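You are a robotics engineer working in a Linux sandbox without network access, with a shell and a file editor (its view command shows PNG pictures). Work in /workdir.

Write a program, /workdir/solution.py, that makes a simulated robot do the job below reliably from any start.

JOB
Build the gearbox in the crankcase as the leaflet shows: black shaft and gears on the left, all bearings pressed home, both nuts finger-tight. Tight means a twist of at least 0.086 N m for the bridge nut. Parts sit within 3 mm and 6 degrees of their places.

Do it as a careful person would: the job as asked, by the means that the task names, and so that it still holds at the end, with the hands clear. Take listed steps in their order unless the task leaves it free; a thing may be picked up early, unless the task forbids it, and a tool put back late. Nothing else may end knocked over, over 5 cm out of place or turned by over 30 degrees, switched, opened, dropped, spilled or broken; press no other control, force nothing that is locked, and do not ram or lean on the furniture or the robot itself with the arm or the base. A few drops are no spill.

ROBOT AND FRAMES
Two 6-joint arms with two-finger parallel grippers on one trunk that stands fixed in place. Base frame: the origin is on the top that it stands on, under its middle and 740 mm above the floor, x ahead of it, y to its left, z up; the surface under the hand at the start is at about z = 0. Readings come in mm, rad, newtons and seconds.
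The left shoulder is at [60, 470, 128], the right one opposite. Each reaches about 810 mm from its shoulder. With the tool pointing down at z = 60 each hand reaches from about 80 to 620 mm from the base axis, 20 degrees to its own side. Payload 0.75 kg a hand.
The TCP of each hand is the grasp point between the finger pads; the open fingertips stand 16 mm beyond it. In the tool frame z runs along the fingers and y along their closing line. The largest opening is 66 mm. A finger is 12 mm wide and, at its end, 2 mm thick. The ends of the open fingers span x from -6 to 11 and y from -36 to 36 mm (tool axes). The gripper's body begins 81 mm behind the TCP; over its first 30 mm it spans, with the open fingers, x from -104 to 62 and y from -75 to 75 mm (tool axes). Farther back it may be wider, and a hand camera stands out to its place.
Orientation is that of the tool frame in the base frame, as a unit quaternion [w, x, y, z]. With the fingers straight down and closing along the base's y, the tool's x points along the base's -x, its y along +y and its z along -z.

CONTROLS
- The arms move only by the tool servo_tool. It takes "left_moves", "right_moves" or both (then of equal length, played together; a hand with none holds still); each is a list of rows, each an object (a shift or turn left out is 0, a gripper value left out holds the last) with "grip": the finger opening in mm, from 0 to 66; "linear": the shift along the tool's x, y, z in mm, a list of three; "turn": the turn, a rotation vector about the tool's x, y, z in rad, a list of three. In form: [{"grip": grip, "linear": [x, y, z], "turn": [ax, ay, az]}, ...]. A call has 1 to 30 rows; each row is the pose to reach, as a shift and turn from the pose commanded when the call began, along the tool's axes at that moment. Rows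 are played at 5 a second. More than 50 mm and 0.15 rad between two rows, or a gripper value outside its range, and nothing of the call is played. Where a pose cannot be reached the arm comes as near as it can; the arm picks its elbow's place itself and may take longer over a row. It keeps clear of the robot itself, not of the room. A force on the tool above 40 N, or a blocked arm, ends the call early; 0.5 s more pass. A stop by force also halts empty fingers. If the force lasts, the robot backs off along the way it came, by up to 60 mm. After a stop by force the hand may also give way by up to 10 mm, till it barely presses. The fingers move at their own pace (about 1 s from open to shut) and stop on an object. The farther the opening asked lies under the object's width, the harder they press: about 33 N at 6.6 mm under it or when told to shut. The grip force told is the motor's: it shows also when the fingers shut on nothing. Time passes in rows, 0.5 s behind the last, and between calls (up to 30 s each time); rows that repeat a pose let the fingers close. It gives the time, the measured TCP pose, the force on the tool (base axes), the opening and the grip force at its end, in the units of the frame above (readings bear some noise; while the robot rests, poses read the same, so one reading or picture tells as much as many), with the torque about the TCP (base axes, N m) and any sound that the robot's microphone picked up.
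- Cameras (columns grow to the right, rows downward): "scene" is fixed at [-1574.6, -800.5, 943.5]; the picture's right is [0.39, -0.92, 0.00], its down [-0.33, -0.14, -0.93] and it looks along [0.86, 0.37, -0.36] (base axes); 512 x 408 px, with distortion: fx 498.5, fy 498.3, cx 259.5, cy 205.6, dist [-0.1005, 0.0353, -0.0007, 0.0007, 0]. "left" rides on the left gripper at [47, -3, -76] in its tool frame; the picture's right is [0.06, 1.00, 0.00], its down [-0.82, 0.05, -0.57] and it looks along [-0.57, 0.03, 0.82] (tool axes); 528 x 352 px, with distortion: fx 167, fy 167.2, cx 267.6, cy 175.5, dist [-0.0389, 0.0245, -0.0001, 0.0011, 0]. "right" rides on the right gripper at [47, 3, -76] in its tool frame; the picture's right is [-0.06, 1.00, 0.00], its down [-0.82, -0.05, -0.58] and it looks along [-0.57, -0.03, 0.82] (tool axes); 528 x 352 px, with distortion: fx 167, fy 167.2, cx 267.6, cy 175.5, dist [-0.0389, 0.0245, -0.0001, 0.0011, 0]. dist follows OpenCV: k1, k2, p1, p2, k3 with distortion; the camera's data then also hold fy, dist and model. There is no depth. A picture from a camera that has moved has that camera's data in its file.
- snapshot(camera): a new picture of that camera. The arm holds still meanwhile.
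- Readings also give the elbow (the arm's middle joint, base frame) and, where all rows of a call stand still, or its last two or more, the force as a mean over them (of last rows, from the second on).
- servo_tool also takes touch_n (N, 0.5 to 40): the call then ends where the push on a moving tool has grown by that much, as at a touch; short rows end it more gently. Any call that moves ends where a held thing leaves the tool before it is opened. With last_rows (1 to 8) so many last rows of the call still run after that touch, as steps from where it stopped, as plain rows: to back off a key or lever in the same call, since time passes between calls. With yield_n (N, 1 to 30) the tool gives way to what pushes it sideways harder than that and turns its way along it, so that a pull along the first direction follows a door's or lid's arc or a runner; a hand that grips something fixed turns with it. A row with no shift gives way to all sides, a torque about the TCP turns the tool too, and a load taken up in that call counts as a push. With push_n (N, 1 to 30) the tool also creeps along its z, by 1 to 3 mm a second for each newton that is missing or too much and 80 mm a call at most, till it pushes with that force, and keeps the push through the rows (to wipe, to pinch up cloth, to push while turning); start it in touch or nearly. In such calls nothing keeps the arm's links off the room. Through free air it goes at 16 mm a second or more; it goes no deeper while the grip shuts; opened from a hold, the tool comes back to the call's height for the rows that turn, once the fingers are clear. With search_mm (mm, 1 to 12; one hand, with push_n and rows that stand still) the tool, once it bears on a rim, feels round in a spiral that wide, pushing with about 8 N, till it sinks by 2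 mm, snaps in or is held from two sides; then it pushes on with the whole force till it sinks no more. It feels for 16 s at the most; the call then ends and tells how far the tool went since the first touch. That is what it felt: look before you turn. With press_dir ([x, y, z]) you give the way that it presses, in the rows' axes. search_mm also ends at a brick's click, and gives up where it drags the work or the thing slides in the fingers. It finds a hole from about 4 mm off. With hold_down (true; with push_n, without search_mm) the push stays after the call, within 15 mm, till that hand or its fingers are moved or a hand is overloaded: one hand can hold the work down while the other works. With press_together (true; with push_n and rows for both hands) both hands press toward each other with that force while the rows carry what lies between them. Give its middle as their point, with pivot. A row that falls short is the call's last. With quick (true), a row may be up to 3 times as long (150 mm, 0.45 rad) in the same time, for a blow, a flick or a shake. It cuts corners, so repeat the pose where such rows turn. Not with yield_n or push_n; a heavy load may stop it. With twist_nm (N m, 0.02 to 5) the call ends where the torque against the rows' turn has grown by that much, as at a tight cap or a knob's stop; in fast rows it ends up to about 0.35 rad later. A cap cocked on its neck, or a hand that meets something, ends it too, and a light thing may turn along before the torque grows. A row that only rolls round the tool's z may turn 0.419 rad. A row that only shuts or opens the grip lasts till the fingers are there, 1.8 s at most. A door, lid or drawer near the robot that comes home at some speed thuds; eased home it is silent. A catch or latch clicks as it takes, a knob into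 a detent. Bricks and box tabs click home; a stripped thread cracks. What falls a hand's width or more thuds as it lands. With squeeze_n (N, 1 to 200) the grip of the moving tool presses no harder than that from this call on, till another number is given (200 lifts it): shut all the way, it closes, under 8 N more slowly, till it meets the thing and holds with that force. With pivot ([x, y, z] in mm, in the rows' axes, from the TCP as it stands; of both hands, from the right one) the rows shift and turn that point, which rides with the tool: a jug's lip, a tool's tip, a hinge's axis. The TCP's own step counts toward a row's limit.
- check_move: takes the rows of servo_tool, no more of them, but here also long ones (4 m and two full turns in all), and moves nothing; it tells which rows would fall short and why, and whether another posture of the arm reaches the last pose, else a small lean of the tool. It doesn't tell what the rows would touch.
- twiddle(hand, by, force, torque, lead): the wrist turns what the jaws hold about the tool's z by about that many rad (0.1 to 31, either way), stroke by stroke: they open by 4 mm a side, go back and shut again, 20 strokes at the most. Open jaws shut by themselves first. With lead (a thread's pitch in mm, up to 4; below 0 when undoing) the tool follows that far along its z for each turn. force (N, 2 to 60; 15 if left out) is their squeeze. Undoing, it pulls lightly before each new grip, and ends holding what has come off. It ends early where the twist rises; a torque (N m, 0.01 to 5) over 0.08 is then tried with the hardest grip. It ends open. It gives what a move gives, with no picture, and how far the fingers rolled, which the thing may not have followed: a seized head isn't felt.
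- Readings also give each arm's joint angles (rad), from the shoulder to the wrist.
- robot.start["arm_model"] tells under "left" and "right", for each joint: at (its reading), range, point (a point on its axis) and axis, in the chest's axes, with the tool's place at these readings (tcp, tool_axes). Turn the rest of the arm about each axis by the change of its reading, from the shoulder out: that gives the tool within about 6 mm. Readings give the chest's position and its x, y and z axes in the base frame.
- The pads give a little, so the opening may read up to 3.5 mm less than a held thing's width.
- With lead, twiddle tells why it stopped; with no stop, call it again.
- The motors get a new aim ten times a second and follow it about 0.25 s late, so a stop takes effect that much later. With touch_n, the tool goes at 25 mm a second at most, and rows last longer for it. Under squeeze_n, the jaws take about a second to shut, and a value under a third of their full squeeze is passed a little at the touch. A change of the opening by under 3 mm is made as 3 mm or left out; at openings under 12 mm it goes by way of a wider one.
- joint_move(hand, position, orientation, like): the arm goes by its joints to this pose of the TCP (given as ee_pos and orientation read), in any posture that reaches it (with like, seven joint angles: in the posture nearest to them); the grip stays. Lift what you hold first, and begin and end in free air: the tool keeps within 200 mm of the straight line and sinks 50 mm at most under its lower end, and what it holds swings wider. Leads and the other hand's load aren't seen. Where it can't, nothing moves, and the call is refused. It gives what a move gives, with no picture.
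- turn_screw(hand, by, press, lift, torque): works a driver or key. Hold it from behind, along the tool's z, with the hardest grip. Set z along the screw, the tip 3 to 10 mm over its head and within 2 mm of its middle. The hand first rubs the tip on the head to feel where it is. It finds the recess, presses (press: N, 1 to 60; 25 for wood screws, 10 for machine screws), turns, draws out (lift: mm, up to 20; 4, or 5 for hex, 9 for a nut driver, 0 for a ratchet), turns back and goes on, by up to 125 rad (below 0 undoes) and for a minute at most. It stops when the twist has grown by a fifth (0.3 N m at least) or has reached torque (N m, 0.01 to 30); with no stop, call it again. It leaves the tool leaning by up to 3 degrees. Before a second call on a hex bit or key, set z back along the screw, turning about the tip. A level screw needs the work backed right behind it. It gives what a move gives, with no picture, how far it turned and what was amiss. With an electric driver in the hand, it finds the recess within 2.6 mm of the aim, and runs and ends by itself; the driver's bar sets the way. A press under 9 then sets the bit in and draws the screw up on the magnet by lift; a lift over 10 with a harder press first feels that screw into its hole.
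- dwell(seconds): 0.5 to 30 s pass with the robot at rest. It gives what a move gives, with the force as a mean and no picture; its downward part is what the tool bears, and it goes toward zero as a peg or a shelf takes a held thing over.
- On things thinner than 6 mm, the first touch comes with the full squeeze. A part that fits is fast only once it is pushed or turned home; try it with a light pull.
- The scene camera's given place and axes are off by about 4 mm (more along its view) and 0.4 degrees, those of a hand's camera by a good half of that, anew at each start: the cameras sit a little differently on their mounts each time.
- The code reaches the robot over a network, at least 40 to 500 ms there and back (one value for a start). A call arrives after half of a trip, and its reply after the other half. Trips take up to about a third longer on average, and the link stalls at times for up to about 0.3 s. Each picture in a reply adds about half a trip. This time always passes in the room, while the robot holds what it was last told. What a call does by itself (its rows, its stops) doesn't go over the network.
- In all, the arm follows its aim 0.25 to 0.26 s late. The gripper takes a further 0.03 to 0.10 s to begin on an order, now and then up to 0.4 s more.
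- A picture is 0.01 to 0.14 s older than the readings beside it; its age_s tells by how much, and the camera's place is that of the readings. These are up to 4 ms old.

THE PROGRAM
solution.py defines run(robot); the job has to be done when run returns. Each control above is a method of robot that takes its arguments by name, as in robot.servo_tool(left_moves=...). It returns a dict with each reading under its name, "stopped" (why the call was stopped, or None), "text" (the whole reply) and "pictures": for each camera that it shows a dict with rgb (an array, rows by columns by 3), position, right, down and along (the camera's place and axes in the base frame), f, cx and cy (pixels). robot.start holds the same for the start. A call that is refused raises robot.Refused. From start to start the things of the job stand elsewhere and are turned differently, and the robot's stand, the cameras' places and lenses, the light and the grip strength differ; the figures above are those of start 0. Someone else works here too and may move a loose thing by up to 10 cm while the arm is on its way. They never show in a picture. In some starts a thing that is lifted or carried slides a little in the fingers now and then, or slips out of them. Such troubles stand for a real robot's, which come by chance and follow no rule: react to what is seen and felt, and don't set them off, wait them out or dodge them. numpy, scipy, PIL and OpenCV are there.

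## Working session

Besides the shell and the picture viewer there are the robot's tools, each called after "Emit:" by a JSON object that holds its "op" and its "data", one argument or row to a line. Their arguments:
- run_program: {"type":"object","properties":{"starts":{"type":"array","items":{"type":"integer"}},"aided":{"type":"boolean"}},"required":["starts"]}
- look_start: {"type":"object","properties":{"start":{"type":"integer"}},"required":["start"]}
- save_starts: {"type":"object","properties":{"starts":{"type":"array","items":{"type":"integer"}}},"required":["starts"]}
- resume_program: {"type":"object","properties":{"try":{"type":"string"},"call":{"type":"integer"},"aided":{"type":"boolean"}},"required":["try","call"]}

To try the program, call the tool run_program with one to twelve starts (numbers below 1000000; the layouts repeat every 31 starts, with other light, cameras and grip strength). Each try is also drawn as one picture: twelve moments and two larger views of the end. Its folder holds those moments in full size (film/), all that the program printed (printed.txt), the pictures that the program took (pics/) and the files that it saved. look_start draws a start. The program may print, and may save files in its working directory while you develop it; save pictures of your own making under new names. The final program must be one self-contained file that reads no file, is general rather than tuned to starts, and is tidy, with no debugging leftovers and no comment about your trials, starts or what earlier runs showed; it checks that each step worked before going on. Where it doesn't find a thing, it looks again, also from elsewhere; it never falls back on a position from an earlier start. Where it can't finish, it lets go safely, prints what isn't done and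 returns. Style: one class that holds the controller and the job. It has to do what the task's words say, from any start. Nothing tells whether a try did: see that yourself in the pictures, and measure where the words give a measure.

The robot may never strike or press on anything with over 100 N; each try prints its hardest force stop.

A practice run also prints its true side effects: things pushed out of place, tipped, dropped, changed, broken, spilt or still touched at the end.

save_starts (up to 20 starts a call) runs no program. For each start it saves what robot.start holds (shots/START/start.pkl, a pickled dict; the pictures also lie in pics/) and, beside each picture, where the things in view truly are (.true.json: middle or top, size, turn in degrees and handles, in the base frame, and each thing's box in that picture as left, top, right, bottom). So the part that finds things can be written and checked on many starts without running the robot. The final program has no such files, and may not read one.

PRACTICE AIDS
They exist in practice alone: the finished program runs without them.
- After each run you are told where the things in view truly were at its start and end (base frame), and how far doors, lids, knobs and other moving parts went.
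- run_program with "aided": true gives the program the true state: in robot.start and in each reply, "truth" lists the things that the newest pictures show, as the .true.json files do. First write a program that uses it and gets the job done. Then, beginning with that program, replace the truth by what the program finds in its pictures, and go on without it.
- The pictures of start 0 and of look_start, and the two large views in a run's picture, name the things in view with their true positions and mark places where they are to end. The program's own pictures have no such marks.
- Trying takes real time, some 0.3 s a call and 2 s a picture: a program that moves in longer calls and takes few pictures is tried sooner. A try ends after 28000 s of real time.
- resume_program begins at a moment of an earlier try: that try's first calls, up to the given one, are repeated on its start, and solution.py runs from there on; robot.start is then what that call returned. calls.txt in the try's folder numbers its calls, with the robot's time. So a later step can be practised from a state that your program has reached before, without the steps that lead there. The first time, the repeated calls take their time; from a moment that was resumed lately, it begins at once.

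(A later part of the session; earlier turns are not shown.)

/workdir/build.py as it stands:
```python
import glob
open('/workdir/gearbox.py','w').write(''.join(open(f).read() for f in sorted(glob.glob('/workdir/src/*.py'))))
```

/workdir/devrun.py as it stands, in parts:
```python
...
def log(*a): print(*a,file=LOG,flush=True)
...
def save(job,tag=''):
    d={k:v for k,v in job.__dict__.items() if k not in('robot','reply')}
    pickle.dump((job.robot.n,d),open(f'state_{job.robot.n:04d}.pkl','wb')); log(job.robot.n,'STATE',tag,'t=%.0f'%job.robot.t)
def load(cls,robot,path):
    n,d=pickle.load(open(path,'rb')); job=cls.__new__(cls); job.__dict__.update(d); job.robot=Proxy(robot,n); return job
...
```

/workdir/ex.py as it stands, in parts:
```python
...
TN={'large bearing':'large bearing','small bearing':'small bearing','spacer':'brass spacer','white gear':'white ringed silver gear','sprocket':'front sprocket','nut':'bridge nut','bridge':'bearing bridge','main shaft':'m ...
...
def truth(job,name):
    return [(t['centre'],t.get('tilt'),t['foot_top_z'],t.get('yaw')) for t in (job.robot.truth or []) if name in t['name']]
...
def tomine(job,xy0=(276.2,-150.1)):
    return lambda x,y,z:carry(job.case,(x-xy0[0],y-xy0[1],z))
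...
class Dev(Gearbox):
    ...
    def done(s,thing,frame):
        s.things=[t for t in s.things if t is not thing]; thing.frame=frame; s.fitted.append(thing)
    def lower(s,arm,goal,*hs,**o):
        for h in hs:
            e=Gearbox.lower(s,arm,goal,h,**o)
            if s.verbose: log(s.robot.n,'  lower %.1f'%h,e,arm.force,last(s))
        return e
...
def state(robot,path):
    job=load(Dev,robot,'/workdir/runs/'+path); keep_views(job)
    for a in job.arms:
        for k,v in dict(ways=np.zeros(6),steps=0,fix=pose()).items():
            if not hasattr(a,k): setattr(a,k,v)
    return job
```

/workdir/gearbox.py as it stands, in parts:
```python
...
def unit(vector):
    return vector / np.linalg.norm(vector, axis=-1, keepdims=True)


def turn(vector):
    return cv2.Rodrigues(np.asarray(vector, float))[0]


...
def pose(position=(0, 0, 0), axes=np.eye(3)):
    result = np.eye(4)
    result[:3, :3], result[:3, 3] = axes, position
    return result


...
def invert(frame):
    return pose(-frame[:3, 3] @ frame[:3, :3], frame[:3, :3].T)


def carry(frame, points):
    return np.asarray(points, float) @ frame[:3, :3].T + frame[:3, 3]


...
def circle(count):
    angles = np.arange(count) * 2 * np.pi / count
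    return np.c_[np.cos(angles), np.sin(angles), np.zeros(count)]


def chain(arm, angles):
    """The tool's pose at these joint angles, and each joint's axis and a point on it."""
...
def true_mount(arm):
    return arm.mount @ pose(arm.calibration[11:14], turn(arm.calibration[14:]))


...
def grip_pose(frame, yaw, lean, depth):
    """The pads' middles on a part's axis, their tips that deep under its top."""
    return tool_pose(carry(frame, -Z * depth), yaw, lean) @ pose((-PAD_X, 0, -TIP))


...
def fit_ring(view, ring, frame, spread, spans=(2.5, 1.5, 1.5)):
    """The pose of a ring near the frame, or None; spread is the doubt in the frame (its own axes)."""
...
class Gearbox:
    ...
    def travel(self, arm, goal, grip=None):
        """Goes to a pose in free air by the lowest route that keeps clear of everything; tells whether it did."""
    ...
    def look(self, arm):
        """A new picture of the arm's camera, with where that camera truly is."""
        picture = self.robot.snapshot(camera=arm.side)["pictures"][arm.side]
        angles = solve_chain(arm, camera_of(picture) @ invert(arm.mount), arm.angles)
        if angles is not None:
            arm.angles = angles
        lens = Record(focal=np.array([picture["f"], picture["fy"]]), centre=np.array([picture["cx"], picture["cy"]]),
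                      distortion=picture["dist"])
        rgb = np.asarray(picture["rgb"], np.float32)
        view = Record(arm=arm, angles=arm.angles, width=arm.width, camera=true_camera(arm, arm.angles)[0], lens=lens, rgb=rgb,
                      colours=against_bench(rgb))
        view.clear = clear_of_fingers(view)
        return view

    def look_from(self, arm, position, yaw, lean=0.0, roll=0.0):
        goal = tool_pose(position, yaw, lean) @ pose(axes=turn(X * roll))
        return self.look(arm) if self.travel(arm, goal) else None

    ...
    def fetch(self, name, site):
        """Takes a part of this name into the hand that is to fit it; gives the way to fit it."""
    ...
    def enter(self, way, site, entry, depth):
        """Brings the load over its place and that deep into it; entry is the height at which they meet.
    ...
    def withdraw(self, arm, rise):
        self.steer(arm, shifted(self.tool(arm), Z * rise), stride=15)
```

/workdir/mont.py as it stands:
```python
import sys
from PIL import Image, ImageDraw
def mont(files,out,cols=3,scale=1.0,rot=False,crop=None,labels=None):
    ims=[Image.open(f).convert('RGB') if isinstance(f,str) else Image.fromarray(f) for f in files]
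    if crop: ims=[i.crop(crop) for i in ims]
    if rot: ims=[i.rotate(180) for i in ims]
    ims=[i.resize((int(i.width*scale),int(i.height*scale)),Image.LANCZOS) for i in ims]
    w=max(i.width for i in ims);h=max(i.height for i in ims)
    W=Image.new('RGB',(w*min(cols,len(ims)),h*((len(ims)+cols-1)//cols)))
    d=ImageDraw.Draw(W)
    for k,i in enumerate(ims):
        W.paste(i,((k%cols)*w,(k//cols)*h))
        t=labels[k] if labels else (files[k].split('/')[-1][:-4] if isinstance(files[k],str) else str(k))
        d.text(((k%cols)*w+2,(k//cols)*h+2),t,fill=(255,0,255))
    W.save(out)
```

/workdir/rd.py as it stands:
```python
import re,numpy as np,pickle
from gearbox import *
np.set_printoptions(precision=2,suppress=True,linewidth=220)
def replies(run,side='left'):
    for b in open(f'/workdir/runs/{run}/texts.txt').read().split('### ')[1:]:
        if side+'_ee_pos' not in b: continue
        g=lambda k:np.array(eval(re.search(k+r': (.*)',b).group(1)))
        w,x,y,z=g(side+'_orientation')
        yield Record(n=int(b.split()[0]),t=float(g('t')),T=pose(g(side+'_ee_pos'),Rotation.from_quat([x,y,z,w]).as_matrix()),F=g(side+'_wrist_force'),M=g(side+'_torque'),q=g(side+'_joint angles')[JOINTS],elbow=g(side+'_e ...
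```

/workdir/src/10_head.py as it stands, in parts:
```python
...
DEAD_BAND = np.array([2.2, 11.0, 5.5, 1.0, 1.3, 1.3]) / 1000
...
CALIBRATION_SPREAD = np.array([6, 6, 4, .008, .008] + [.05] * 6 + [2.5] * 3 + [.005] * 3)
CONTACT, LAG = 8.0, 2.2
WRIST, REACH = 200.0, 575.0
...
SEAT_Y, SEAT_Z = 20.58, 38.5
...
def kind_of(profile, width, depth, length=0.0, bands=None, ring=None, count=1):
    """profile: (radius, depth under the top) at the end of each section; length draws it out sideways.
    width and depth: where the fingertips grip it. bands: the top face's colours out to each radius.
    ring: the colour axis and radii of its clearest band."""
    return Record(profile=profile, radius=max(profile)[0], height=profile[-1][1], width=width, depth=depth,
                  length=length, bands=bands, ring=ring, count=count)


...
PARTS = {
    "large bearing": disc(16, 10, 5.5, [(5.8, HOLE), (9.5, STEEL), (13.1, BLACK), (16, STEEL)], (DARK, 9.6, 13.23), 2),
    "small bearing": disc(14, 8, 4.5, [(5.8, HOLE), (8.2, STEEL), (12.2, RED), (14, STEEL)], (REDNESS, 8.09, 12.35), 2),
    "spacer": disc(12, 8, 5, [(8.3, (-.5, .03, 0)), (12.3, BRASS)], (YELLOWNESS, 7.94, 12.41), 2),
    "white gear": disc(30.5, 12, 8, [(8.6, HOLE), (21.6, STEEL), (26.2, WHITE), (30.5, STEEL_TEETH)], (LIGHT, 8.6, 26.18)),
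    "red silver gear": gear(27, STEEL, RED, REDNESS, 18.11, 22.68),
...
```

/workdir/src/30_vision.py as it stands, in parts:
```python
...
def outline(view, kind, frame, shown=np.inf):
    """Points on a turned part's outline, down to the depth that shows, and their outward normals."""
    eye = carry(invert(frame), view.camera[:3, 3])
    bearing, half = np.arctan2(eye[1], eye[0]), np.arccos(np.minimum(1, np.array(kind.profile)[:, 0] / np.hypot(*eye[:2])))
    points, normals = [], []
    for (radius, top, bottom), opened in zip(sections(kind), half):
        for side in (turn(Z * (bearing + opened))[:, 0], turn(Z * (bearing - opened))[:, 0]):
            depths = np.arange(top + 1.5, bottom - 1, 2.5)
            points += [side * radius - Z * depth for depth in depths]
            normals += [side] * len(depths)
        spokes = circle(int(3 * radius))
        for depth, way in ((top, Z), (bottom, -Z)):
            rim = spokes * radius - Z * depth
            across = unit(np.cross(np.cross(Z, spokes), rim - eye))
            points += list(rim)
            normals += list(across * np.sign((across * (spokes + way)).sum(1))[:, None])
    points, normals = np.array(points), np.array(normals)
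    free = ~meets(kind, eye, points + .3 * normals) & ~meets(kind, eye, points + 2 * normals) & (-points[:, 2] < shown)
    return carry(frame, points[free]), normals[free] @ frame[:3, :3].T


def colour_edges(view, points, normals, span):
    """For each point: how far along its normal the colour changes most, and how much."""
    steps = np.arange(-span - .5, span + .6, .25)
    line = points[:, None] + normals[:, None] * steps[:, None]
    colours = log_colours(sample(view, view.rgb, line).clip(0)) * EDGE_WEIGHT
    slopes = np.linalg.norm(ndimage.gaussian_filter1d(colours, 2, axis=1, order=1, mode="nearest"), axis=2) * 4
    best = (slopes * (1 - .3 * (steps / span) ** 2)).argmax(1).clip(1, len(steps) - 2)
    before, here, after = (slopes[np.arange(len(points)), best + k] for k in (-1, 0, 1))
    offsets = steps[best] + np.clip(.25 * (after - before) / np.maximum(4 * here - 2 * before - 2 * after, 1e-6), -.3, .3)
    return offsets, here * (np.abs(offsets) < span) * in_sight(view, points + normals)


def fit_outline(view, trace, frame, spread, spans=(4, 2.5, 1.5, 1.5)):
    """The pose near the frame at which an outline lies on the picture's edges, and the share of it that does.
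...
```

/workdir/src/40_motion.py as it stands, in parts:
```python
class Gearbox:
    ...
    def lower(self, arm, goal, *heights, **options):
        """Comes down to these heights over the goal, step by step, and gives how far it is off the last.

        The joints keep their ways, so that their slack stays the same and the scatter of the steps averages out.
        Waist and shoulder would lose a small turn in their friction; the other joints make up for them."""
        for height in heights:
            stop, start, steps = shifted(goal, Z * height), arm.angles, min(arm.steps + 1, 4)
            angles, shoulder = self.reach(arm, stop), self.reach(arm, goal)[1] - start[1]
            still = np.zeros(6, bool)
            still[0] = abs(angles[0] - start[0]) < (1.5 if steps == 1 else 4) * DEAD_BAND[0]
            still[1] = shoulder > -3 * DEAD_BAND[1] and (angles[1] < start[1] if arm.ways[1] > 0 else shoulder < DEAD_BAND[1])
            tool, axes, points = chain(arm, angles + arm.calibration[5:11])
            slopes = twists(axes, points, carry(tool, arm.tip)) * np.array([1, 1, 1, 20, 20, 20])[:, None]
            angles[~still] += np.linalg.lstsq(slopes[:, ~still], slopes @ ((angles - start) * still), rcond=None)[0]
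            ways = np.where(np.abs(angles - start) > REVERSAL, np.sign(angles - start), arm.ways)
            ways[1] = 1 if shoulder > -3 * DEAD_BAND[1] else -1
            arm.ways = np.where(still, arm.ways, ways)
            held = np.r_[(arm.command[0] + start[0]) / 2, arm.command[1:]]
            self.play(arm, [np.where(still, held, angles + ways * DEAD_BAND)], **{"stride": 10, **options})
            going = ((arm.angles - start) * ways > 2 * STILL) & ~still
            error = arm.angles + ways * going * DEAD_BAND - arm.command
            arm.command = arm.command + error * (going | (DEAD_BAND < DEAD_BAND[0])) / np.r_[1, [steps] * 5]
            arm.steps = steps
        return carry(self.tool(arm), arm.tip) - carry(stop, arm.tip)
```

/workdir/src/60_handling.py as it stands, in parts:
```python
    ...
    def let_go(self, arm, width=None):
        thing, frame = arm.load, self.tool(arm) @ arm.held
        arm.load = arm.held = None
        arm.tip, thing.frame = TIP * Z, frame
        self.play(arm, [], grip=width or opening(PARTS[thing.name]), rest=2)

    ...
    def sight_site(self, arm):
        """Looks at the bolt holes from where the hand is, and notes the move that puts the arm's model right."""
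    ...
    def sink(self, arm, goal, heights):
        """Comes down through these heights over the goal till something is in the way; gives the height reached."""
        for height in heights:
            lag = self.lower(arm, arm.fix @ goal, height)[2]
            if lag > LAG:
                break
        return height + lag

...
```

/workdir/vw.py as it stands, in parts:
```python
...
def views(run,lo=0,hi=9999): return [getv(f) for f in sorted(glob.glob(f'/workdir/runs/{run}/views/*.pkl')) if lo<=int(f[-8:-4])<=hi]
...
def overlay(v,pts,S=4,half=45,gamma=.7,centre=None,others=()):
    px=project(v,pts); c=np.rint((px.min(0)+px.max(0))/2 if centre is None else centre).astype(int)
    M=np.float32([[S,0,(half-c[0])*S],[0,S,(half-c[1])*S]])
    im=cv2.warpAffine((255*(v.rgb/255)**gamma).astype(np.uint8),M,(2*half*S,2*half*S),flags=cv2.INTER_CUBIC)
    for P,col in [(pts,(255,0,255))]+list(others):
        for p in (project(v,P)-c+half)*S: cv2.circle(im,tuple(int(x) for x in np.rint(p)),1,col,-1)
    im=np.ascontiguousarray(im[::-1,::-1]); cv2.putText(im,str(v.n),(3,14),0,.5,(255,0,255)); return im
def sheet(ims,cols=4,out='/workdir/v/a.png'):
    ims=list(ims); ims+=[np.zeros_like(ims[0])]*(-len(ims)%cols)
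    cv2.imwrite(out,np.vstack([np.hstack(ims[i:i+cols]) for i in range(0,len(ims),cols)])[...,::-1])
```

```bash
cd /workdir; cat > an14.py <<'E'
from rd import *
n,d=pickle.load(open('runs/030_start14/state_0152.pkl','rb')); R=d['arms'][0]
prev=None
for r in replies('033_start14','left'):
    tool,axes,points=chain(R,r.q)
    if prev is not None and 182<=r.n<=216 and 'snapshot' not in r.text[:20]: print(r.n,'moved',np.rint((r.q-prev)*1000),'wrist %.0f'%np.linalg.norm(points[4]-R.shoulder),r.q,r.F,r.T[:3,3])
    prev=r.q
E
python3 an14.py
```

```text
182 moved [ 487.  389. -752.  113.  405. -282.] wrist 553 [ 1.17  0.65  1.04  0.25  0.9  -0.5 ] [-3.6  7.9 -2.8] [ 271.7 -126.5  129.1]
184 moved [-14.  14.  23.  42. -35. -32.] wrist 550 [ 1.16  0.67  1.06  0.29  0.87 -0.54] [-1.3  1.9  0.6] [ 276.4 -126.8  115.9]
185 moved [  0.   2.  17.  19. -16. -10.] wrist 548 [ 1.16  0.67  1.08  0.31  0.85 -0.55] [ 1.5 -1.5  0.2] [ 274.2 -126.8  110.9]
186 moved [ 0.  0.  4. -3. -2. -2.] wrist 547 [ 1.16  0.67  1.08  0.3   0.85 -0.55] [ 1.  -0.9  1. ] [ 274.5 -126.2  109.6]
187 moved [ -1.   1.   2.   8.  -5. -11.] wrist 547 [ 1.15  0.67  1.09  0.31  0.84 -0.56] [-0.8  3.7  2. ] [ 274.2 -126.8  107.9]
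188 moved [  0.   2. -32. -15.  37.  21.] wrist 551 [ 1.15  0.67  1.05  0.3   0.88 -0.54] [ 1.1 -2.9 -5.3] [ 275.1 -126.9  115.6]
189 moved [  7. -21. -14. -21.  22.  20.] wrist 553 [ 1.16  0.65  1.04  0.28  0.9  -0.52] [ 2.  -1.3 -4.4] [ 272.4 -126.3  131.5]
191 moved [  3.  -1.  42.  -2. -54.   3.] wrist 547 [ 1.16  0.65  1.08  0.27  0.85 -0.52] [ 0.4 -1.   0.4] [ 272.2 -126.9  120.2]
192 moved [  2.  -9. -33. -12.  37.  12.] wrist 552 [ 1.17  0.64  1.05  0.26  0.89 -0.5 ] [ 0.8 -3.1 -4.4] [ 273.  -127.3  135. ]
193 moved [  0.  -2.  16.   9.  -5. -14.] wrist 550 [ 1.17  0.64  1.06  0.27  0.88 -0.52] [  3.5 -10.5  -1.8] [ 270.8 -125.8  131.3]
195 moved [  0.  -2.  40.   3. -49.  -5.] wrist 544 [ 1.17  0.64  1.1   0.27  0.83 -0.52] [-0.8  3.1  0.4] [ 272.1 -125.2  120.8]
196 moved [  0.  -5. -35. -10.  42.  12.] wrist 549 [ 1.17  0.63  1.07  0.26  0.87 -0.51] [ 1.1 -2.  -4.8] [ 272.1 -125.3  134. ]
197 moved [ 0. -2. -7.  3. 12.  0.] wrist 550 [ 1.17  0.63  1.06  0.27  0.89 -0.51] [-2.3  5.6 -1.8] [ 271.  -125.3  136. ]
199 moved [  0.  25.  19.   7. -35. -17.] wrist 547 [ 1.17  0.65  1.08  0.27  0.85 -0.53] [0.3 0.1 1.2] [ 271.7 -126.8  118. ]
200 moved [ -2.  -2. -37.  -7.  49.  12.] wrist 552 [ 1.16  0.65  1.04  0.27  0.9  -0.52] [ 0.4 -0.4 -5.1] [ 271.1 -126.5  127.8]
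201 moved [  0.  -5.  13.  -3. -12.   2.] wrist 551 [ 1.16  0.65  1.06  0.26  0.89 -0.51] [  4.8 -11.2  -1.3] [ 271.9 -125.5  127. ]
203 moved [  2.   0.  38.   0. -49.  -4.] wrist 546 [ 1.17  0.65  1.1   0.26  0.84 -0.52] [ 1.5 -4.   0.2] [ 272.5 -125.4  117. ]
204 moved [ 0.  0.  2. 19.  0. -8.] wrist 545 [ 1.17  0.65  1.1   0.28  0.84 -0.53] [ 1.3 -0.4 -0.7] [ 270.  -126.3  117.4]
205 moved [  0.  -9. -39.  -9.  45.  10.] wrist 550 [ 1.17  0.64  1.06  0.27  0.88 -0.52] [ 1.4 -2.2 -5.5] [ 270.1 -126.7  132.6]
206 moved [ 0.  0.  6. -3. -3.  4.] wrist 550 [ 1.17  0.64  1.06  0.27  0.88 -0.51] [-0.1  1.1 -1.6] [ 271.  -125.9  130.4]
208 moved [ -2.  11.   7.   1. -20. -11.] wrist 549 [ 1.16  0.65  1.07  0.27  0.86 -0.52] [-0.7  0.   1.1] [ 272.3 -127.1  123.4]
209 moved [  0.   0. -28. -12.  35.  16.] wrist 552 [ 1.16  0.65  1.04  0.26  0.9  -0.51] [ 1.8 -1.3 -4. ] [ 272.8 -126.9  130.8]
210 moved [ 0.  0.  0. -3.  4.  2.] wrist 552 [ 1.16  0.65  1.04  0.26  0.9  -0.5 ] [  3.8 -10.   -1.9] [ 273.  -126.   130.8]
212 moved [  4.  -6.  61.  10. -51. -11.] wrist 544 [ 1.17  0.64  1.1   0.27  0.85 -0.52] [  5.1 -10.7  -0.8] [ 270.4 -122.9  114.7]
213 moved [  0.   0.   5.  12.  -8. -16.] wrist 544 [ 1.17  0.64  1.11  0.28  0.84 -0.53] [ 4.9 -9.3 -0.4] [ 269.1 -123.5  114.1]
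214 moved [ -2. -14. -28.  -5.  36.   7.] wrist 547 [ 1.17  0.63  1.08  0.27  0.88 -0.52] [ 0.7 -1.1 -5.3] [ 268.7 -123.6  129.6]
215 moved [ -4.   4. -28.  -9.  21.  13.] wrist 551 [ 1.16  0.63  1.05  0.27  0.9  -0.51] [-4.2  8.3 -2.9] [ 272.3 -124.2  136.1]
```

```bash
cd /workdir; python3 - <<'E'
s=open('src/40_motion.py').read()
s=s.replace('''            arm.command = arm.command + error * (going | (DEAD_BAND < DEAD_BAND[0])) / np.r_[1, [steps] * 5]
''','''            slack = arm.command - arm.angles
            arm.command = np.where(going | (DEAD_BAND < DEAD_BAND[0]), arm.command + error / np.r_[1, [steps] * 5],
                                   arm.angles + np.clip(slack, -DEAD_BAND, DEAD_BAND))
''')
s=s.replace('''            error = arm.angles + ways * going * DEAD_BAND - arm.command
            slack = arm.command - arm.angles
''','''            slack = arm.command - arm.angles
            error = ways * going * DEAD_BAND - slack
''')
open('src/40_motion.py','w').write(s)
s=open('src/60_handling.py').read()
s=s.replace('''            lag = self.lower(arm, arm.fix @ goal, height)[2]
            if lag > LAG:
''','''            for _ in range(3):
                lag = self.lower(arm, arm.fix @ goal, height)[2]
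                if lag < LAG or arm.force[2] > BEARING:
                    break
            if lag > LAG:
''')
open('src/60_handling.py','w').write(s)
s=open('src/10_head.py').read()
s=s.replace('CONTACT, LAG = 8.0, 2.2','CONTACT, BEARING, LAG = 8.0, 5.0, 2.0')
open('src/10_head.py','w').write(s)
E
python3 build.py; cat > solution.py <<'E'
import sys; sys.path.insert(0,'/workdir')
from ex import *
def run(robot):
    job=state(robot,'033_start14/state_0172.pkl'); L,R=job.arms
    for name,side,top in (('main shaft',1,114.5),):
        k=PARTS[name]
        site=Record(frame=job.case@pose((-.2,side*SEAT_Y,top)),rise=30,leans=(0,.15,.3,.45,.6,.75,.9),depth=k.depth,upright=2)
        way=job.fetch(name,site); a=way.arm; th=a.load
        goal=job.enter(way,site,8.5,8); log(truth(job,name))
        job.let_go(a); job.withdraw(a,k.depth+15); job.sight_site(a); log(truth(job,name)); job.done(th,site.frame)
        save(job)
    for name,side,top in (('white gear',-1,55),('red silver gear',-1,67)):
        k=PARTS[name]; shaft=128.5 if side<0 else 114.5
        site=Record(frame=job.case@pose((-.2,side*SEAT_Y,top)),rise=shaft+k.height+12-top,leans=(0,.15,.3,.45),depth=k.depth,upright=8)
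        way=job.fetch(name,site); a=way.arm; th=a.load
        entry=99.5+k.height-top
        goal=job.enter(way,site,entry,6); log(truth(job,TN[name]))
        h=job.sink(a,goal,[*np.arange(entry-14,16,-9),14.5,11.5,9,5,.5]); job.sight_site(a); log('reached',h,truth(job,TN[name]),truth(job,'main'))
        for i in range(8):
            if h<3: break
            job.withdraw(a,3); axis=pose(site.frame[:3,3]); goal=axis@pose(axes=turn(Z*.06))@invert(axis)@goal
            h=job.sink(a,goal,[11.5,9,5,.5]); job.sight_site(a); log('reached',h,truth(job,TN[name]),truth(job,'main'))
        job.let_go(a,min(66,k.width+6)); job.withdraw(a,site.rise); job.sight_site(a); log(truth(job,TN[name]),truth(job,'shaft')); job.done(th,site.frame)
        save(job)
E
```

```text
(no output)
```

Emit:
{"op": "resume_program", "data": {
  "try": "033_start14",
  "call": 172,
  "aided": true
}}

```text
start 14: the program ran to its end; ended at 495 s after 76 calls; force stops 0; side effects: none; picture: runs/034_start14/film.png
truly, at the start (base frame, mm): main shaft middle [458.0, 136.0, 42.0], turned -152.0 degrees; output shaft middle [406.0, 35.0, 56.0], turned -90.0 degrees; white ringed silver gear middle [91.0, -311.0, 6.0], turned -103.0 degrees; red ringed black gear middle [244.0, 16.0, 6.0], turned -74.0 degrees; red ringed silver gear middle [297.0, -295.0, 6.0], turned 49.0 degrees; yellow ringed black gear middle [156.0, 198.0, 6.0], turned 27.0 degrees; yellow ringed silver gear middle [89.0, -182.0, 6.0], turned -163.0 degrees; blue ringed black gear middle [163.0, -2.0, 6.0], turned -61.0 degrees; blue ringed silver gear middle [190.0, -354.0, 6.0], turned 34.0 degrees; brass spacer middle [445.0, -29.0, 4.0], turned -43.0 degrees; bearing bridge middle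 [157.0, -640.0, 5.0], turned 161.0 degrees; front sprocket middle [407.0, -417.0, 6.0], turned -122.0 degrees; large bearing middle [333.0, -19.0, 5.0], turned -83.0 degrees; large bearing middle [283.0, 83.0, 5.0], turned 22.0 degrees; small bearing middle [313.0, 141.0, 4.0], turned -81.0 degrees; bridge nut middle [385.0, -333.0, 5.0], turned 109.0 degrees
truly, at the end (base frame, mm): main shaft middle [276.0, -130.0, 73.0], turned 167.0 degrees; output shaft middle [276.0, -170.0, 80.0], turned 166.0 degrees; white ringed silver gear middle [276.0, -170.0, 49.0], turned -101.0 degrees; red ringed black gear middle [244.0, 16.0, 6.0], turned -74.0 degrees; red ringed silver gear middle [276.0, -170.0, 61.0], turned 19.0 degrees; yellow ringed black gear middle [156.0, 198.0, 6.0], turned 27.0 degrees; yellow ringed silver gear middle [89.0, -182.0, 6.0], turned -163.0 degrees; blue ringed black gear middle [163.0, -2.0, 6.0], turned -61.0 degrees; blue ringed silver gear middle [190.0, -354.0, 6.0], turned 34.0 degrees; brass spacer middle [572.0, 212.0, 4.0], turned 42.0 degrees; bearing bridge middle [157.0, -640.0, 5.0], turned 161.0 degrees; front sprocket middle [407.0, -417.0, 6.0], turned -122.0 degrees; large bearing middle [276.0, -129.0, 35.0], turned -37.0 degrees; large bearing middle [276.0, -171.0, 35.0], turned -99.0 degrees; bridge nut middle [385.0, -333.0, 5.0], turned 109.0 degrees; small bearing middle [436.0, 196.0, 4.0], turned 170.0 degrees
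```

```bash
cd /workdir; cat runs/034_start14/log.txt | cut -c1-200; tail -3 runs/034_start14/printed.txt
```

```text
172 TAKE left main shaft [457.7 137.7  83.5] yaw -0.79 lean 0.75
176   lower 36.0 [1.7 0.7 0.6] [0.7 0.  2.4] 
177   lower 30.0 [ 0.4  0.3 -0.2] [ 1.2 -0.4  2.9] 
178   lower 15.0 [-0.5 -0.6  0.4] [ 0.7 -0.3  3.4] 
179   lower 0.0 [ 0.2 -1.3  0.6] [ 1.2 -0.2  2.5] 
183 held [-15.2   0.   -5.2] [41.7  0.4 55.2] fit [-15.2   0.5  -4.3] [41.4  1.1 56.4] 0.51
184   lower 15.5 [-0.5  0.4 -0.2] [-0.3  0.4  1.6] 
185   lower 11.0 [ 1.  -0.1 -0.2] [ 0.3 -0.2  1.5] 
186   lower 8.0 [ 0.7 -0.6  1.1] [0.1 0.2 1.1] 
187   lower 5.5 [ 0.8 -0.8  2.5] [-2.9  3.3  3.1] 
188   lower 5.5 [ 0.4 -0.1 -0.7] [-0.4  0.3  1. ] 
189   lower 0.5 [ 0.6 -0.1 -0.6] [0.4 0.4 1.1] 
[([276.0, -129.0, 73.0], 1, [31.0, 115.0], 164.0)]
[([276.0, -130.0, 73.0], 0, [31.0, 115.0], 164.0)]
192 STATE  t=406
192 TAKE right white gear [  93.8 -312.5   12. ] yaw 1.05 lean 0.00
195 located white gear [ 0.4  0.4 -0.1]
196   lower 16.0 [ 0.2 -1.5 -1.5] [0.4 0.9 2.8] 
197   lower 10.0 [-0.1  0.1  0.4] [-0.3  1.6  2.5] 
198   lower 0.0 [0.3 0.7 0.2] [0.4 1.  3.4] 
202 held [3.6 0.  8.1] [ 3.7 -0.3  9.1] [0.4 0.8 0. ]
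203   lower 83.5 [1.1 1.4 0.8] [1.  0.5 0.8] 
204   lower 68.5 [0.1 0.5 0.3] [0.2 0.7 0.8] 
205   lower 63.5 [0.3 0.1 0. ] [0.  1.4 0. ] 
206   lower 59.0 [-0.1 -0.1 -0.6] [-0.6  0.2  0.1] 
207   lower 56.0 [ 0.4 -0.3  0.1] [0.8 0.6 0.9] 
208   lower 53.5 [ 0.3 -0.7  0.3] [0.5 0.3 0.7] 
209   lower 50.5 [ 0.8 -0.6 -0.4] [0.3 0.8 1.1] 
[([276.0, -171.0, 100.0], 0, [94.0, 106.0], -102.0)]
210   lower 42.5 [ 0.7 -0.4 -0.1] [0.2 0.9 0.7] 
211   lower 33.5 [ 0.9 -0.3  0. ] [0.7 0.2 2.7] 
212   lower 24.5 [ 0.9 -0.2 -0.6] [ 0.2 -0.1  1.2] 
213   lower 14.5 [ 1.1  0.1 -0.4] [0.5 1.9 1. ] 
214   lower 11.5 [ 0.8 -0.1 -1. ] [ 0.2 -0.7 -0.4] 
215   lower 9.0 [ 0.4 -0.3 -0.5] [ 2.1  1.2 -0.1] 
216   lower 5.0 [ 0.4 -0.4  1.2] [ 1.5 -0.6  1.5] 
217   lower 0.5 [ 0.8 -0.1  0.5] [ 1.4 -0.7  1.4] 
reached 0.986509346788722 [([276.0, -170.0, 51.0], 0, [45.0, 57.0], -102.0)] [([276.0, -130.0, 73.0], 0, [31.0, 115.0], 167.0)]
[([276.0, -171.0, 49.0], 0, [43.0, 55.0], -102.0)] [([276.0, -130.0, 73.0], 0, [31.0, 115.0], 167.0), ([276.0, -171.0, 80.0], 0, [31.0, 128.0], 166.0)]
221 STATE  t=453
221 TAKE right red silver gear [ 300.4 -294.1   12. ] yaw 1.31 lean 0.15
223 located red silver gear [ 0.1  0.  -0.1]
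224   lower 16.0 [1.3 0.6 0.4] [0.6 0.6 2.3] 
225   lower 10.0 [ 0.5 -0.5 -0. ] [1.4 0.9 2.4] 
226   lower 0.0 [ 0.8 -0.8  0. ] [0.3 0.5 3.5] 
230 held [1.2 0.  7.4] [ 2.2 -0.2  7.8] [-0.9  0.   0. ]
231   lower 71.5 [1.1 0.4 0.6] [1.  1.9 1.4] 
232   lower 56.5 [ 0.3 -0.9  1.4] [ 0.9 -0.4  1.3] 
233   lower 51.5 [-0.  -0.8  0.7] [1.7 1.1 0.9] 
234   lower 47.0 [-0.2 -0.7  0.8] [0.6 0.1 1.5] 
235   lower 44.0 [0.3 0.4 0.6] [0.4 0.5 1.5] 
236   lower 41.5 [-0.4  0.6  0.5] [1.5 0.6 1.2] 
237   lower 38.5 [-0.2  0.4 -0.6] [0.5 0.  1.8] 
[([276.0, -169.0, 99.0], 1, [92.0, 106.0], 19.0)]
238   lower 30.5 [-0.3  0.1  1.1] [1.1 1.6 1.7] 
239   lower 21.5 [ 0.2 -0.4 -0.4] [0.3 0.3 2. ] 
240   lower 14.5 [ 0.1 -0.5  0.4] [0.4 0.3 1.3] 
241   lower 11.5 [ 0.4 -0.5 -0.3] [-0.2 -0.1  2.2] 
242   lower 9.0 [-0.2 -0.5 -0.6] [-0.1 -0.7 -0.2] 
243   lower 5.0 [ 0.3 -0.7  0.4] [ 0.1 -0.1  1.8] 
244   lower 0.5 [ 0.2 -0.3 -0.5] [-1.2 -2.7  9.7] 
reached -0.005329414799874144 [([276.0, -170.0, 61.0], 1, [55.0, 68.0], 19.0)] [([276.0, -130.0, 73.0], 0, [31.0, 115.0], 167.0)]
[([276.0, -170.0, 61.0], 0, [55.0, 67.0], 19.0)] [([276.0, -130.0, 73.0], 0, [31.0, 115.0], 167.0), ([276.0, -170.0, 80.0], 0, [31.0, 128.0], 166.0)]
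248 STATE  t=495
```

```bash
cd /workdir
cat > solution.py <<'E'
import sys; sys.path.insert(0,'/workdir')
from ex import *
def run(robot):
    job=state(robot,'034_start14/state_0248.pkl'); L,R=job.arms; m=tomine(job); job.verbose=False
    log([(t.name,t.frame[:2,3]) for t in job.things])
    for name,p in (('spacer',(572,212,8)),('small bearing',(436,196,8)),('nut',(326,-561,10))):
        if all(np.linalg.norm(t.frame[:3,3]-m(*p))>10 for t in job.things): job.things.append(Record(name=name,frame=pose(m(*p))))
    for name,side,top in (('red black gear',1,67),('yellow silver gear',-1,79),('yellow black gear',1,79),('blue silver gear',-1,91),('blue black gear',1,91),('spacer',-1,99),('spacer',1,99)):
        k=PARTS[name]; shaft=128.5 if side<0 else 114.5
        site=Record(frame=job.case@pose((-.2,side*SEAT_Y,top)),rise=shaft+k.height+12-top,leans=(0,.15,.3,.45),depth=k.depth,upright=8)
        job.verbose=False
        way=job.fetch(name,site); a=way.arm; th=a.load
        entry=99.5+k.height-top; job.verbose=True
        goal=job.enter(way,site,entry,6); log(truth(job,TN[name]))
        hs=np.array([*np.arange(entry-14,16,-9),14.5,11.5,9,5,.5]); hs=hs[hs<entry-7]
        h=job.sink(a,goal,hs); log('reached',h,truth(job,TN[name]))
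        for i in range(8):
            if h<3: break
            job.withdraw(a,3); axis=pose(site.frame[:3,3]); goal=axis@pose(axes=turn(Z*.06))@invert(axis)@goal
            h=job.sink(a,goal,[11.5,9,5,.5]); job.sight_site(a); log('reached',h,truth(job,TN[name]))
        job.let_go(a,min(66,k.width+6)); job.withdraw(a,site.rise-k.height); v=job.sight_site(a)
        r=fit_ring(v,k.ring,site.frame,[1,1,2,.03,.03]); log(None if r is None else r[:3,3]-site.frame[:3,3],truth(job,TN[name])); job.done(th,site.frame)
        save(job)
E
```

```text
(no output)
```

Emit:
{"op": "resume_program", "data": {
  "try": "034_start14",
  "call": 248,
  "aided": true
}}

```text
start 14: the program crashed; ended at 771 s after 163 calls; force stops 0; side effects: gb spacer is still touched; picture: runs/035_start14/film.png
truly, at the start (base frame, mm): main shaft middle [458.0, 136.0, 42.0], turned -152.0 degrees; output shaft middle [406.0, 35.0, 56.0], turned -90.0 degrees; white ringed silver gear middle [91.0, -311.0, 6.0], turned -103.0 degrees; red ringed black gear middle [244.0, 16.0, 6.0], turned -74.0 degrees; red ringed silver gear middle [297.0, -295.0, 6.0], turned 49.0 degrees; yellow ringed black gear middle [156.0, 198.0, 6.0], turned 27.0 degrees; yellow ringed silver gear middle [89.0, -182.0, 6.0], turned -163.0 degrees; blue ringed black gear middle [163.0, -2.0, 6.0], turned -61.0 degrees; blue ringed silver gear middle [190.0, -354.0, 6.0], turned 34.0 degrees; brass spacer middle [445.0, -29.0, 4.0], turned -43.0 degrees; bearing bridge middle [157.0, -640.0, 5.0], turned 161.0 degrees; front sprocket middle [407.0, -417.0, 6.0], turned -122.0 degrees; large bearing middle [333.0, -19.0, 5.0], turned -83.0 degrees; large bearing middle [283.0,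 83.0, 5.0], turned 22.0 degrees; small bearing middle [313.0, 141.0, 4.0], turned -81.0 degrees; bridge nut middle [385.0, -333.0, 5.0], turned 109.0 degrees
truly, at the end (base frame, mm): output shaft middle [276.0, -170.0, 80.0], turned 166.0 degrees; white ringed silver gear middle [276.0, -170.0, 49.0], turned -101.0 degrees; red ringed black gear middle [276.0, -129.0, 61.0], turned -58.0 degrees; red ringed silver gear middle [276.0, -170.0, 61.0], turned 17.0 degrees; yellow ringed black gear middle [276.0, -130.0, 73.0], turned 13.0 degrees; yellow ringed silver gear middle [276.0, -171.0, 73.0], turned 167.0 degrees; blue ringed black gear middle [276.0, -130.0, 85.0], turned -104.0 degrees; blue ringed silver gear middle [276.0, -171.0, 85.0], turned 81.0 degrees; brass spacer middle [274.0, -171.0, 140.0], turned -42.0 degrees; brass spacer middle [572.0, 212.0, 4.0], turned 42.0 degrees; bearing bridge middle [157.0, -640.0, 5.0], turned 161.0 degrees; front sprocket middle [407.0, -417.0, 6.0], turned -122.0 degrees; large bearing middle [276.0, -129.0, 35.0], turned -37.0 degrees; bridge nut middle [385.0, -333.0, 5.0], turned 109.0 degrees; shaft board middle [405.0, 68.0, 8.0], turned -91.0 degrees; leaflet middle [609.0, -185.0, 133.0], turned -89.0 degrees
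Traceback (most recent call last):
  File "solution.py", line 14, in run
    goal=job.enter(way,site,entry,6); log(truth(job,TN[name]))
  File "/workdir/gearbox.py", line 1131, in enter
    self.measure_load(arm, self.sight_site(arm))
    ~~~~~~~~~~~~~~~~~^^^^^^^^^^^^^^^^^^^^^^^^^^^
  File "/workdir/ex.py", line 32, in measure_load
    r=fit_ring(v,k.ring,tool@a.held,[2,2,2,.05,.05]); h=invert(tool)@r
                                                        ~~~~~~~~~~~~^~
ValueError: matmul: Input operand 1 does not have enough dimensions (has 0, gufunc core with signature (n?,k),(k,m?)->(n?,m?) requires 1)
```

```bash
cd /workdir; grep -vE "lower.*\[.{0,20}\] \[.{0,11} +-?[0-3]\.[0-9 ]\]" runs/035_start14/log.txt | cut -c1-200; tail -3 runs/035_start14/printed.txt
```

```text
[('small bearing', array([313.2, 141.3])), ('red black gear', array([244.6,  15.8])), ('spacer', array([446.3, -27.9])), ('small bearing', array([435.7, 196.8])), ('blue black gear', array([163.7,  -1
248 TAKE right red black gear [244.6  15.8  12. ] yaw 1.31 lean 0.15
250 located red black gear [ 0.3  0.2 -0. ]
257 held [0.7 0.  7.5] [ 1.7 -0.1  7.8] [0.2 0.  0. ]
[([275.0, -129.0, 101.0], 0, [95.0, 107.0], -58.0)]
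reached 0.01628948510944639 [([275.0, -129.0, 62.0], 0, [55.0, 68.0], -58.0)]
[-0.   0.   0.4] [([276.0, -129.0, 61.0], 0, [55.0, 67.0], -59.0)]
273 STATE  t=534
273 TAKE right yellow silver gear [  90.7 -183.5   12. ] yaw 1.31 lean 0.00
275 located yellow silver gear [0.1 0.1 0. ]
282 held [1.9 0.  7.1] [ 2.8 -0.1  7.5] [-0.3  0.1  0. ]
[([276.0, -170.0, 100.0], 0, [94.0, 106.0], 167.0)]
reached 0.2672916211216858 [([276.0, -170.0, 74.0], 1, [67.0, 80.0], 167.0)]
[0.1 0.2 0. ] [([276.0, -170.0, 73.0], 0, [67.0, 79.0], 167.0)]
298 STATE  t=573
298 TAKE left yellow black gear [155.8 198.1  12. ] yaw -1.31 lean 0.10
301 located yellow black gear [ 0.2  0.1 -0.1]
308 held [1.8 0.  6.9] [1.4 0.5 7. ] [-0.2  0.3  0. ]
312 TAKE right yellow black gear [211.   60.3  12. ] yaw 1.05 lean 0.30
315 located yellow black gear [-1.1  1.  -0. ]
322 held [1.4 0.  7.2] [ 1.8 -0.2  8. ] [ 0.1 -0.4 -0. ]
327   lower 29.5 [ 1.3 -0.6  0.6] [ 0.5 -0.5  5.4] 
[([275.0, -129.0, 99.0], 1, [92.0, 105.0], 12.0)]
reached 1.0874162543690886 [([276.0, -128.0, 75.0], 1, [68.0, 81.0], 12.0)]
[-0.  -0.1  0.1] [([276.0, -129.0, 73.0], 0, [67.0, 79.0], 12.0)]
337 STATE  t=646
337 TAKE right blue silver gear [ 192.8 -354.7   12. ] yaw 0.26 lean 0.00
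339 located blue silver gear [-0.2  0.1 -0. ]
346 held [2.6 0.  6.9] [ 2.8 -0.1  6.9] [-0.6  0.7 -0. ]
351   lower 20.0 [ 0.4  0.2 -0.5] [2.3 0.8 4.3] 
[([276.0, -170.0, 98.0], 1, [91.0, 105.0], 79.0)]
357   lower 0.5 [ 0.3 -1.  -0.3] [ 0.3 -1.7  7.3] 
reached 0.21801956636255682 [([276.0, -170.0, 85.0], 1, [79.0, 92.0], 79.0)]
[ 0.1 -0.1  0.5] [([276.0, -170.0, 85.0], 0, [79.0, 91.0], 78.0)]
360 STATE  t=685
360 TAKE right blue black gear [163.7  -1.9  12. ] yaw 2.09 lean 0.15
362 located blue black gear [-0.1 -0.2  0.1]
370 held [1.6 0.  6.8] [ 2.8 -0.1  6.9] [-0.4 -0.4  0. ]
375   lower 17.5 [ 0.9 -0.   1.1] [-0.3  0.   4.4] 
[([275.0, -129.0, 98.0], 0, [92.0, 104.0], -106.0)]
378   lower 9.0 [ 0.1 -0.4 -0.5] [1.4 1.6 4.1] 
379   lower 5.0 [0.7 0.5 2.7] [ 0.8  1.6 10.5] 
reached 7.66645579107518 [([276.0, -127.0, 93.0], 4, [85.0, 101.0], -107.0)]
381   lower 11.5 [ 0.  -1.3 -2.5] [-2.5 -4.1 -4.6] 
reached 1.244104553391665 [([275.0, -128.0, 87.0], 1, [80.0, 93.0], -103.0)]
[-0.1 -0.3  0.2] [([276.0, -130.0, 85.0], 0, [79.0, 91.0], -104.0)]
388 STATE  t=727
388 TAKE right spacer [446.3 -27.9   8. ] yaw 0.79 lean 0.30
390 located spacer [0.3 0.2 0. ]
398 held [ 1.   0.  10.4] [1.9 0.2 9. ] [ 1.5 -0.  -0. ]
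402 TAKE right spacer [ 302.4 -388.3    8. ] yaw -0.02 lean 0.00
404 located spacer [ 0.8 -0.3 -0.1]
    r=fit_ring(v,k.ring,tool@a.held,[2,2,2,.05,.05]); h=invert(tool)@r
                                                        ~~~~~~~~~~~~^~
ValueError: matmul: Input operand 1 does not have enough dimensions (has 0, gufunc core with signature (n?,k),(k,m?)->(n?,m?) requires 1)
```

```bash
cd /workdir; python3 vw.py 035_start14 378 420 z
```

```text
[385, 388, 390, 398, 404, 411]
```

View /workdir/v/a.png

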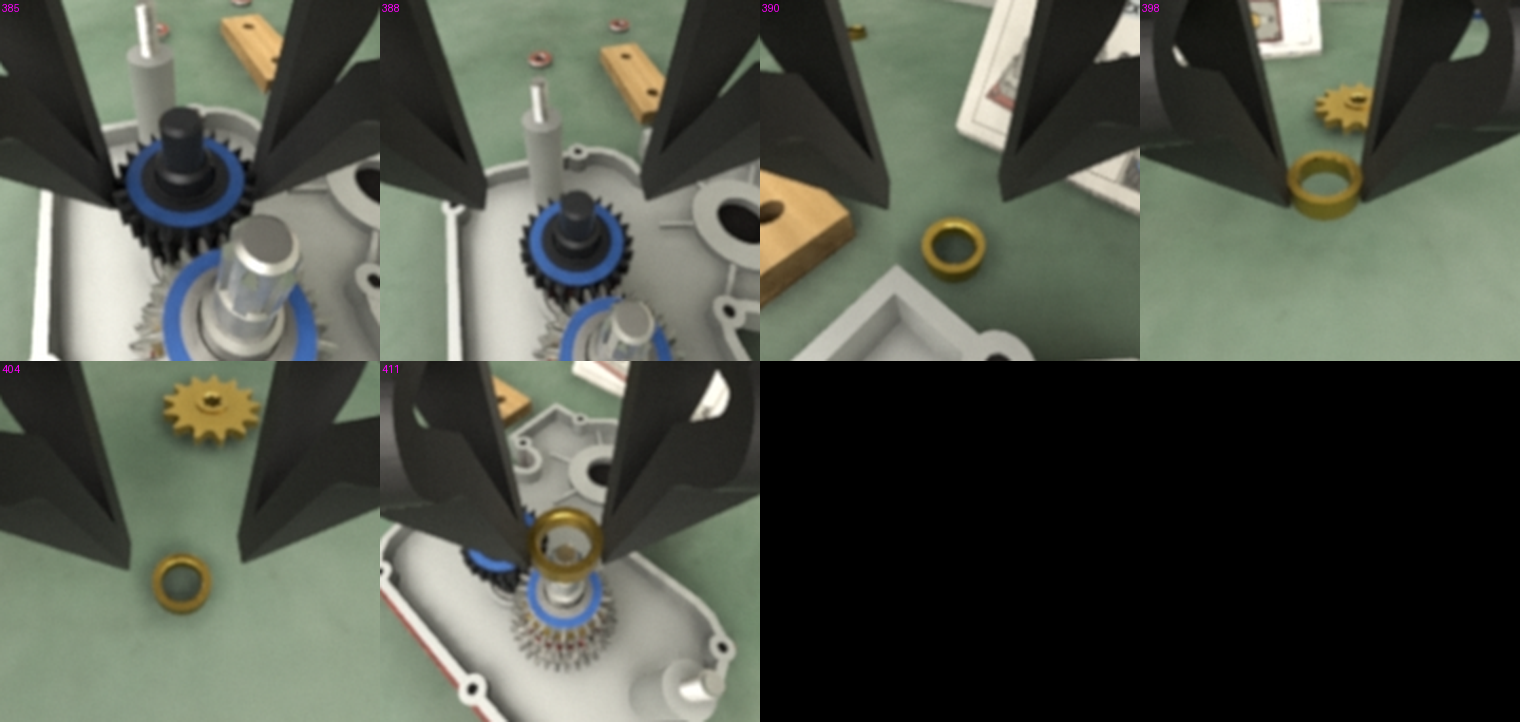

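```bash
cd /workdir; python3 - <<'E'
s=open('src/30_vision.py').read()
s=s.replace('''    return carry(frame, points[free]), normals[free] @ frame[:3, :3].T

''','''    return carry(frame, points[free]), normals[free] @ frame[:3, :3].T


def bore_outline(view, frame, radius, height):
    """Points on the outline of what shows through a bore, and their normals."""
    eye, spokes = carry(invert(frame), view.camera[:3, 3]), np.tile(circle(24), (2, 1))
    depths = np.repeat([0, height], 24)
    points = spokes * radius - Z * depths[:, None]
    rays = points - .3 * spokes - eye
    other_end = eye + rays * ((depths - height - eye[2]) / rays[:, 2])[:, None]
    free = np.linalg.norm(other_end[:, :2], axis=1) < radius
    across = unit(np.cross(np.cross(Z, spokes), rays))
    normals = -across * np.sign((across * spokes).sum(1))[:, None]
    return carry(frame, points[free]), normals[free] @ frame[:3, :3].T

''',1)
open('src/30_vision.py','w').write(s)
E
python3 build.py; cat > an13.py <<'E'
from vw import *
ims=[]
k=kind_of([(11.3,.6),(12,7.4),(11.3,8)],24,5)
def tr(v): return lambda F:[np.vstack(x) for x in zip(outline(v,k,F),bore_outline(v,F@pose(-.4*Z),8.7,7.2))]
vs={v.n:v for v in views('035_start14',388,420)}; case=vs[390].case; m=lambda x,y,z:carry(case,(x-276.2,y+150.1,z))
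for n in (390,398,404,411):
    v=vs[n]; tool=v.camera@invert(true_mount(v.arm)); t=[t for t in v.truth if 'spacer' in t['name'] and t['centre'][0]<500][0]
    f0=pose(m(*t['centre'])+4*Z); f,sc=fit_outline(v,tr(v),f0,[2,2,2 if n in(398,411) else .1,.02,.02,.001]); print(n,f0[:3,3],f[:3,3]-f0[:3,3],(invert(tool)@f)[:3,3],sc)
    ims.append(overlay(v,tr(v)(f)[0],half=30,S=6))
sheet(ims)
E
python3 an13.py; cat > solution.py <<'E'
import sys; sys.path.insert(0,'/workdir')
from ex import *
def run(robot):
    job=state(robot,'035_start14/state_0388.pkl'); L,R=job.arms; m=tomine(job); job.verbose=False
    for p,yaws in (((157,-640,10),(-2.8+1.57,)),((407,-417,12),(0,)),((385,-333,10),(0,)),((326,-561,10),(0,))):
        for yaw in yaws:
            for h in (20,60):
                job.travel(R,grip_pose(pose(m(*p)),yaw,0,-h),grip=66); job.look(R)
    job.look_from(R,m(380,-420,45),0.1,.9); job.look_from(R,m(360,-333,45),0.3,.9)
E
```

```text
390 [445.83 -27.35   8.  ] [1.74 0.47 0.01] [12.04 -2.96 44.08] 0.9459459459459459
398 [ 302.35 -387.37   46.  ] [-0.8   0.04  2.09] [1.37 0.11 8.83] 1.0
404 [ 303.36 -388.36    8.  ] [ 1.06 -0.35 -0.01] [ 2.01  1.06 44.35] 1.0
411 [ 275.84 -171.55  144.  ] [ 1.26  0.68 -0.36] [ 2.   -0.64  9.95] 0.8541666666666666
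```

View /workdir/v/a.png

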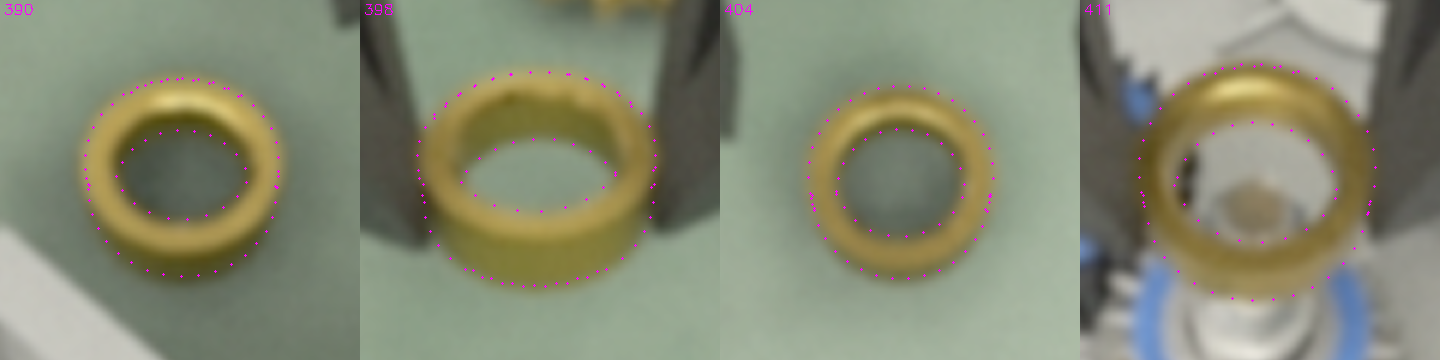

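Emit:
{"op": "resume_program", "data": {
  "try": "035_start14",
  "call": 388,
  "aided": true
}}

```text
start 14: the program ran to its end; ended at 768 s after 21 calls; force stops 0; side effects: none; picture: runs/036_start14/film.png
truly, at the start (base frame, mm): main shaft middle [458.0, 136.0, 42.0], turned -152.0 degrees; output shaft middle [406.0, 35.0, 56.0], turned -90.0 degrees; white ringed silver gear middle [91.0, -311.0, 6.0], turned -103.0 degrees; red ringed black gear middle [244.0, 16.0, 6.0], turned -74.0 degrees; red ringed silver gear middle [297.0, -295.0, 6.0], turned 49.0 degrees; yellow ringed black gear middle [156.0, 198.0, 6.0], turned 27.0 degrees; yellow ringed silver gear middle [89.0, -182.0, 6.0], turned -163.0 degrees; blue ringed black gear middle [163.0, -2.0, 6.0], turned -61.0 degrees; blue ringed silver gear middle [190.0, -354.0, 6.0], turned 34.0 degrees; brass spacer middle [445.0, -29.0, 4.0], turned -43.0 degrees; bearing bridge middle [157.0, -640.0, 5.0], turned 161.0 degrees; front sprocket middle [407.0, -417.0, 6.0], turned -122.0 degrees; large bearing middle [333.0, -19.0, 5.0], turned -83.0 degrees; large bearing middle [283.0, 83.0, 5.0], turned 22.0 degrees; small bearing middle [313.0, 141.0, 4.0], turned -81.0 degrees; bridge nut middle [385.0, -333.0, 5.0], turned 109.0 degrees
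truly, at the end (base frame, mm): red ringed black gear middle [276.0, -129.0, 61.0], turned -58.0 degrees; brass spacer middle [445.0, -29.0, 4.0], turned -43.0 degrees; bearing bridge middle [157.0, -640.0, 5.0], turned 161.0 degrees; front sprocket middle [407.0, -417.0, 6.0], turned -122.0 degrees; small bearing middle [313.0, 141.0, 4.0], turned -81.0 degrees; bridge nut middle [385.0, -333.0, 5.0], turned 109.0 degrees; small bearing middle [436.0, 196.0, 4.0], turned 170.0 degrees; leaflet middle [609.0, -185.0, 133.0], turned -89.0 degrees; shaft board middle [405.0, 68.0, 8.0], turned -91.0 degrees
```

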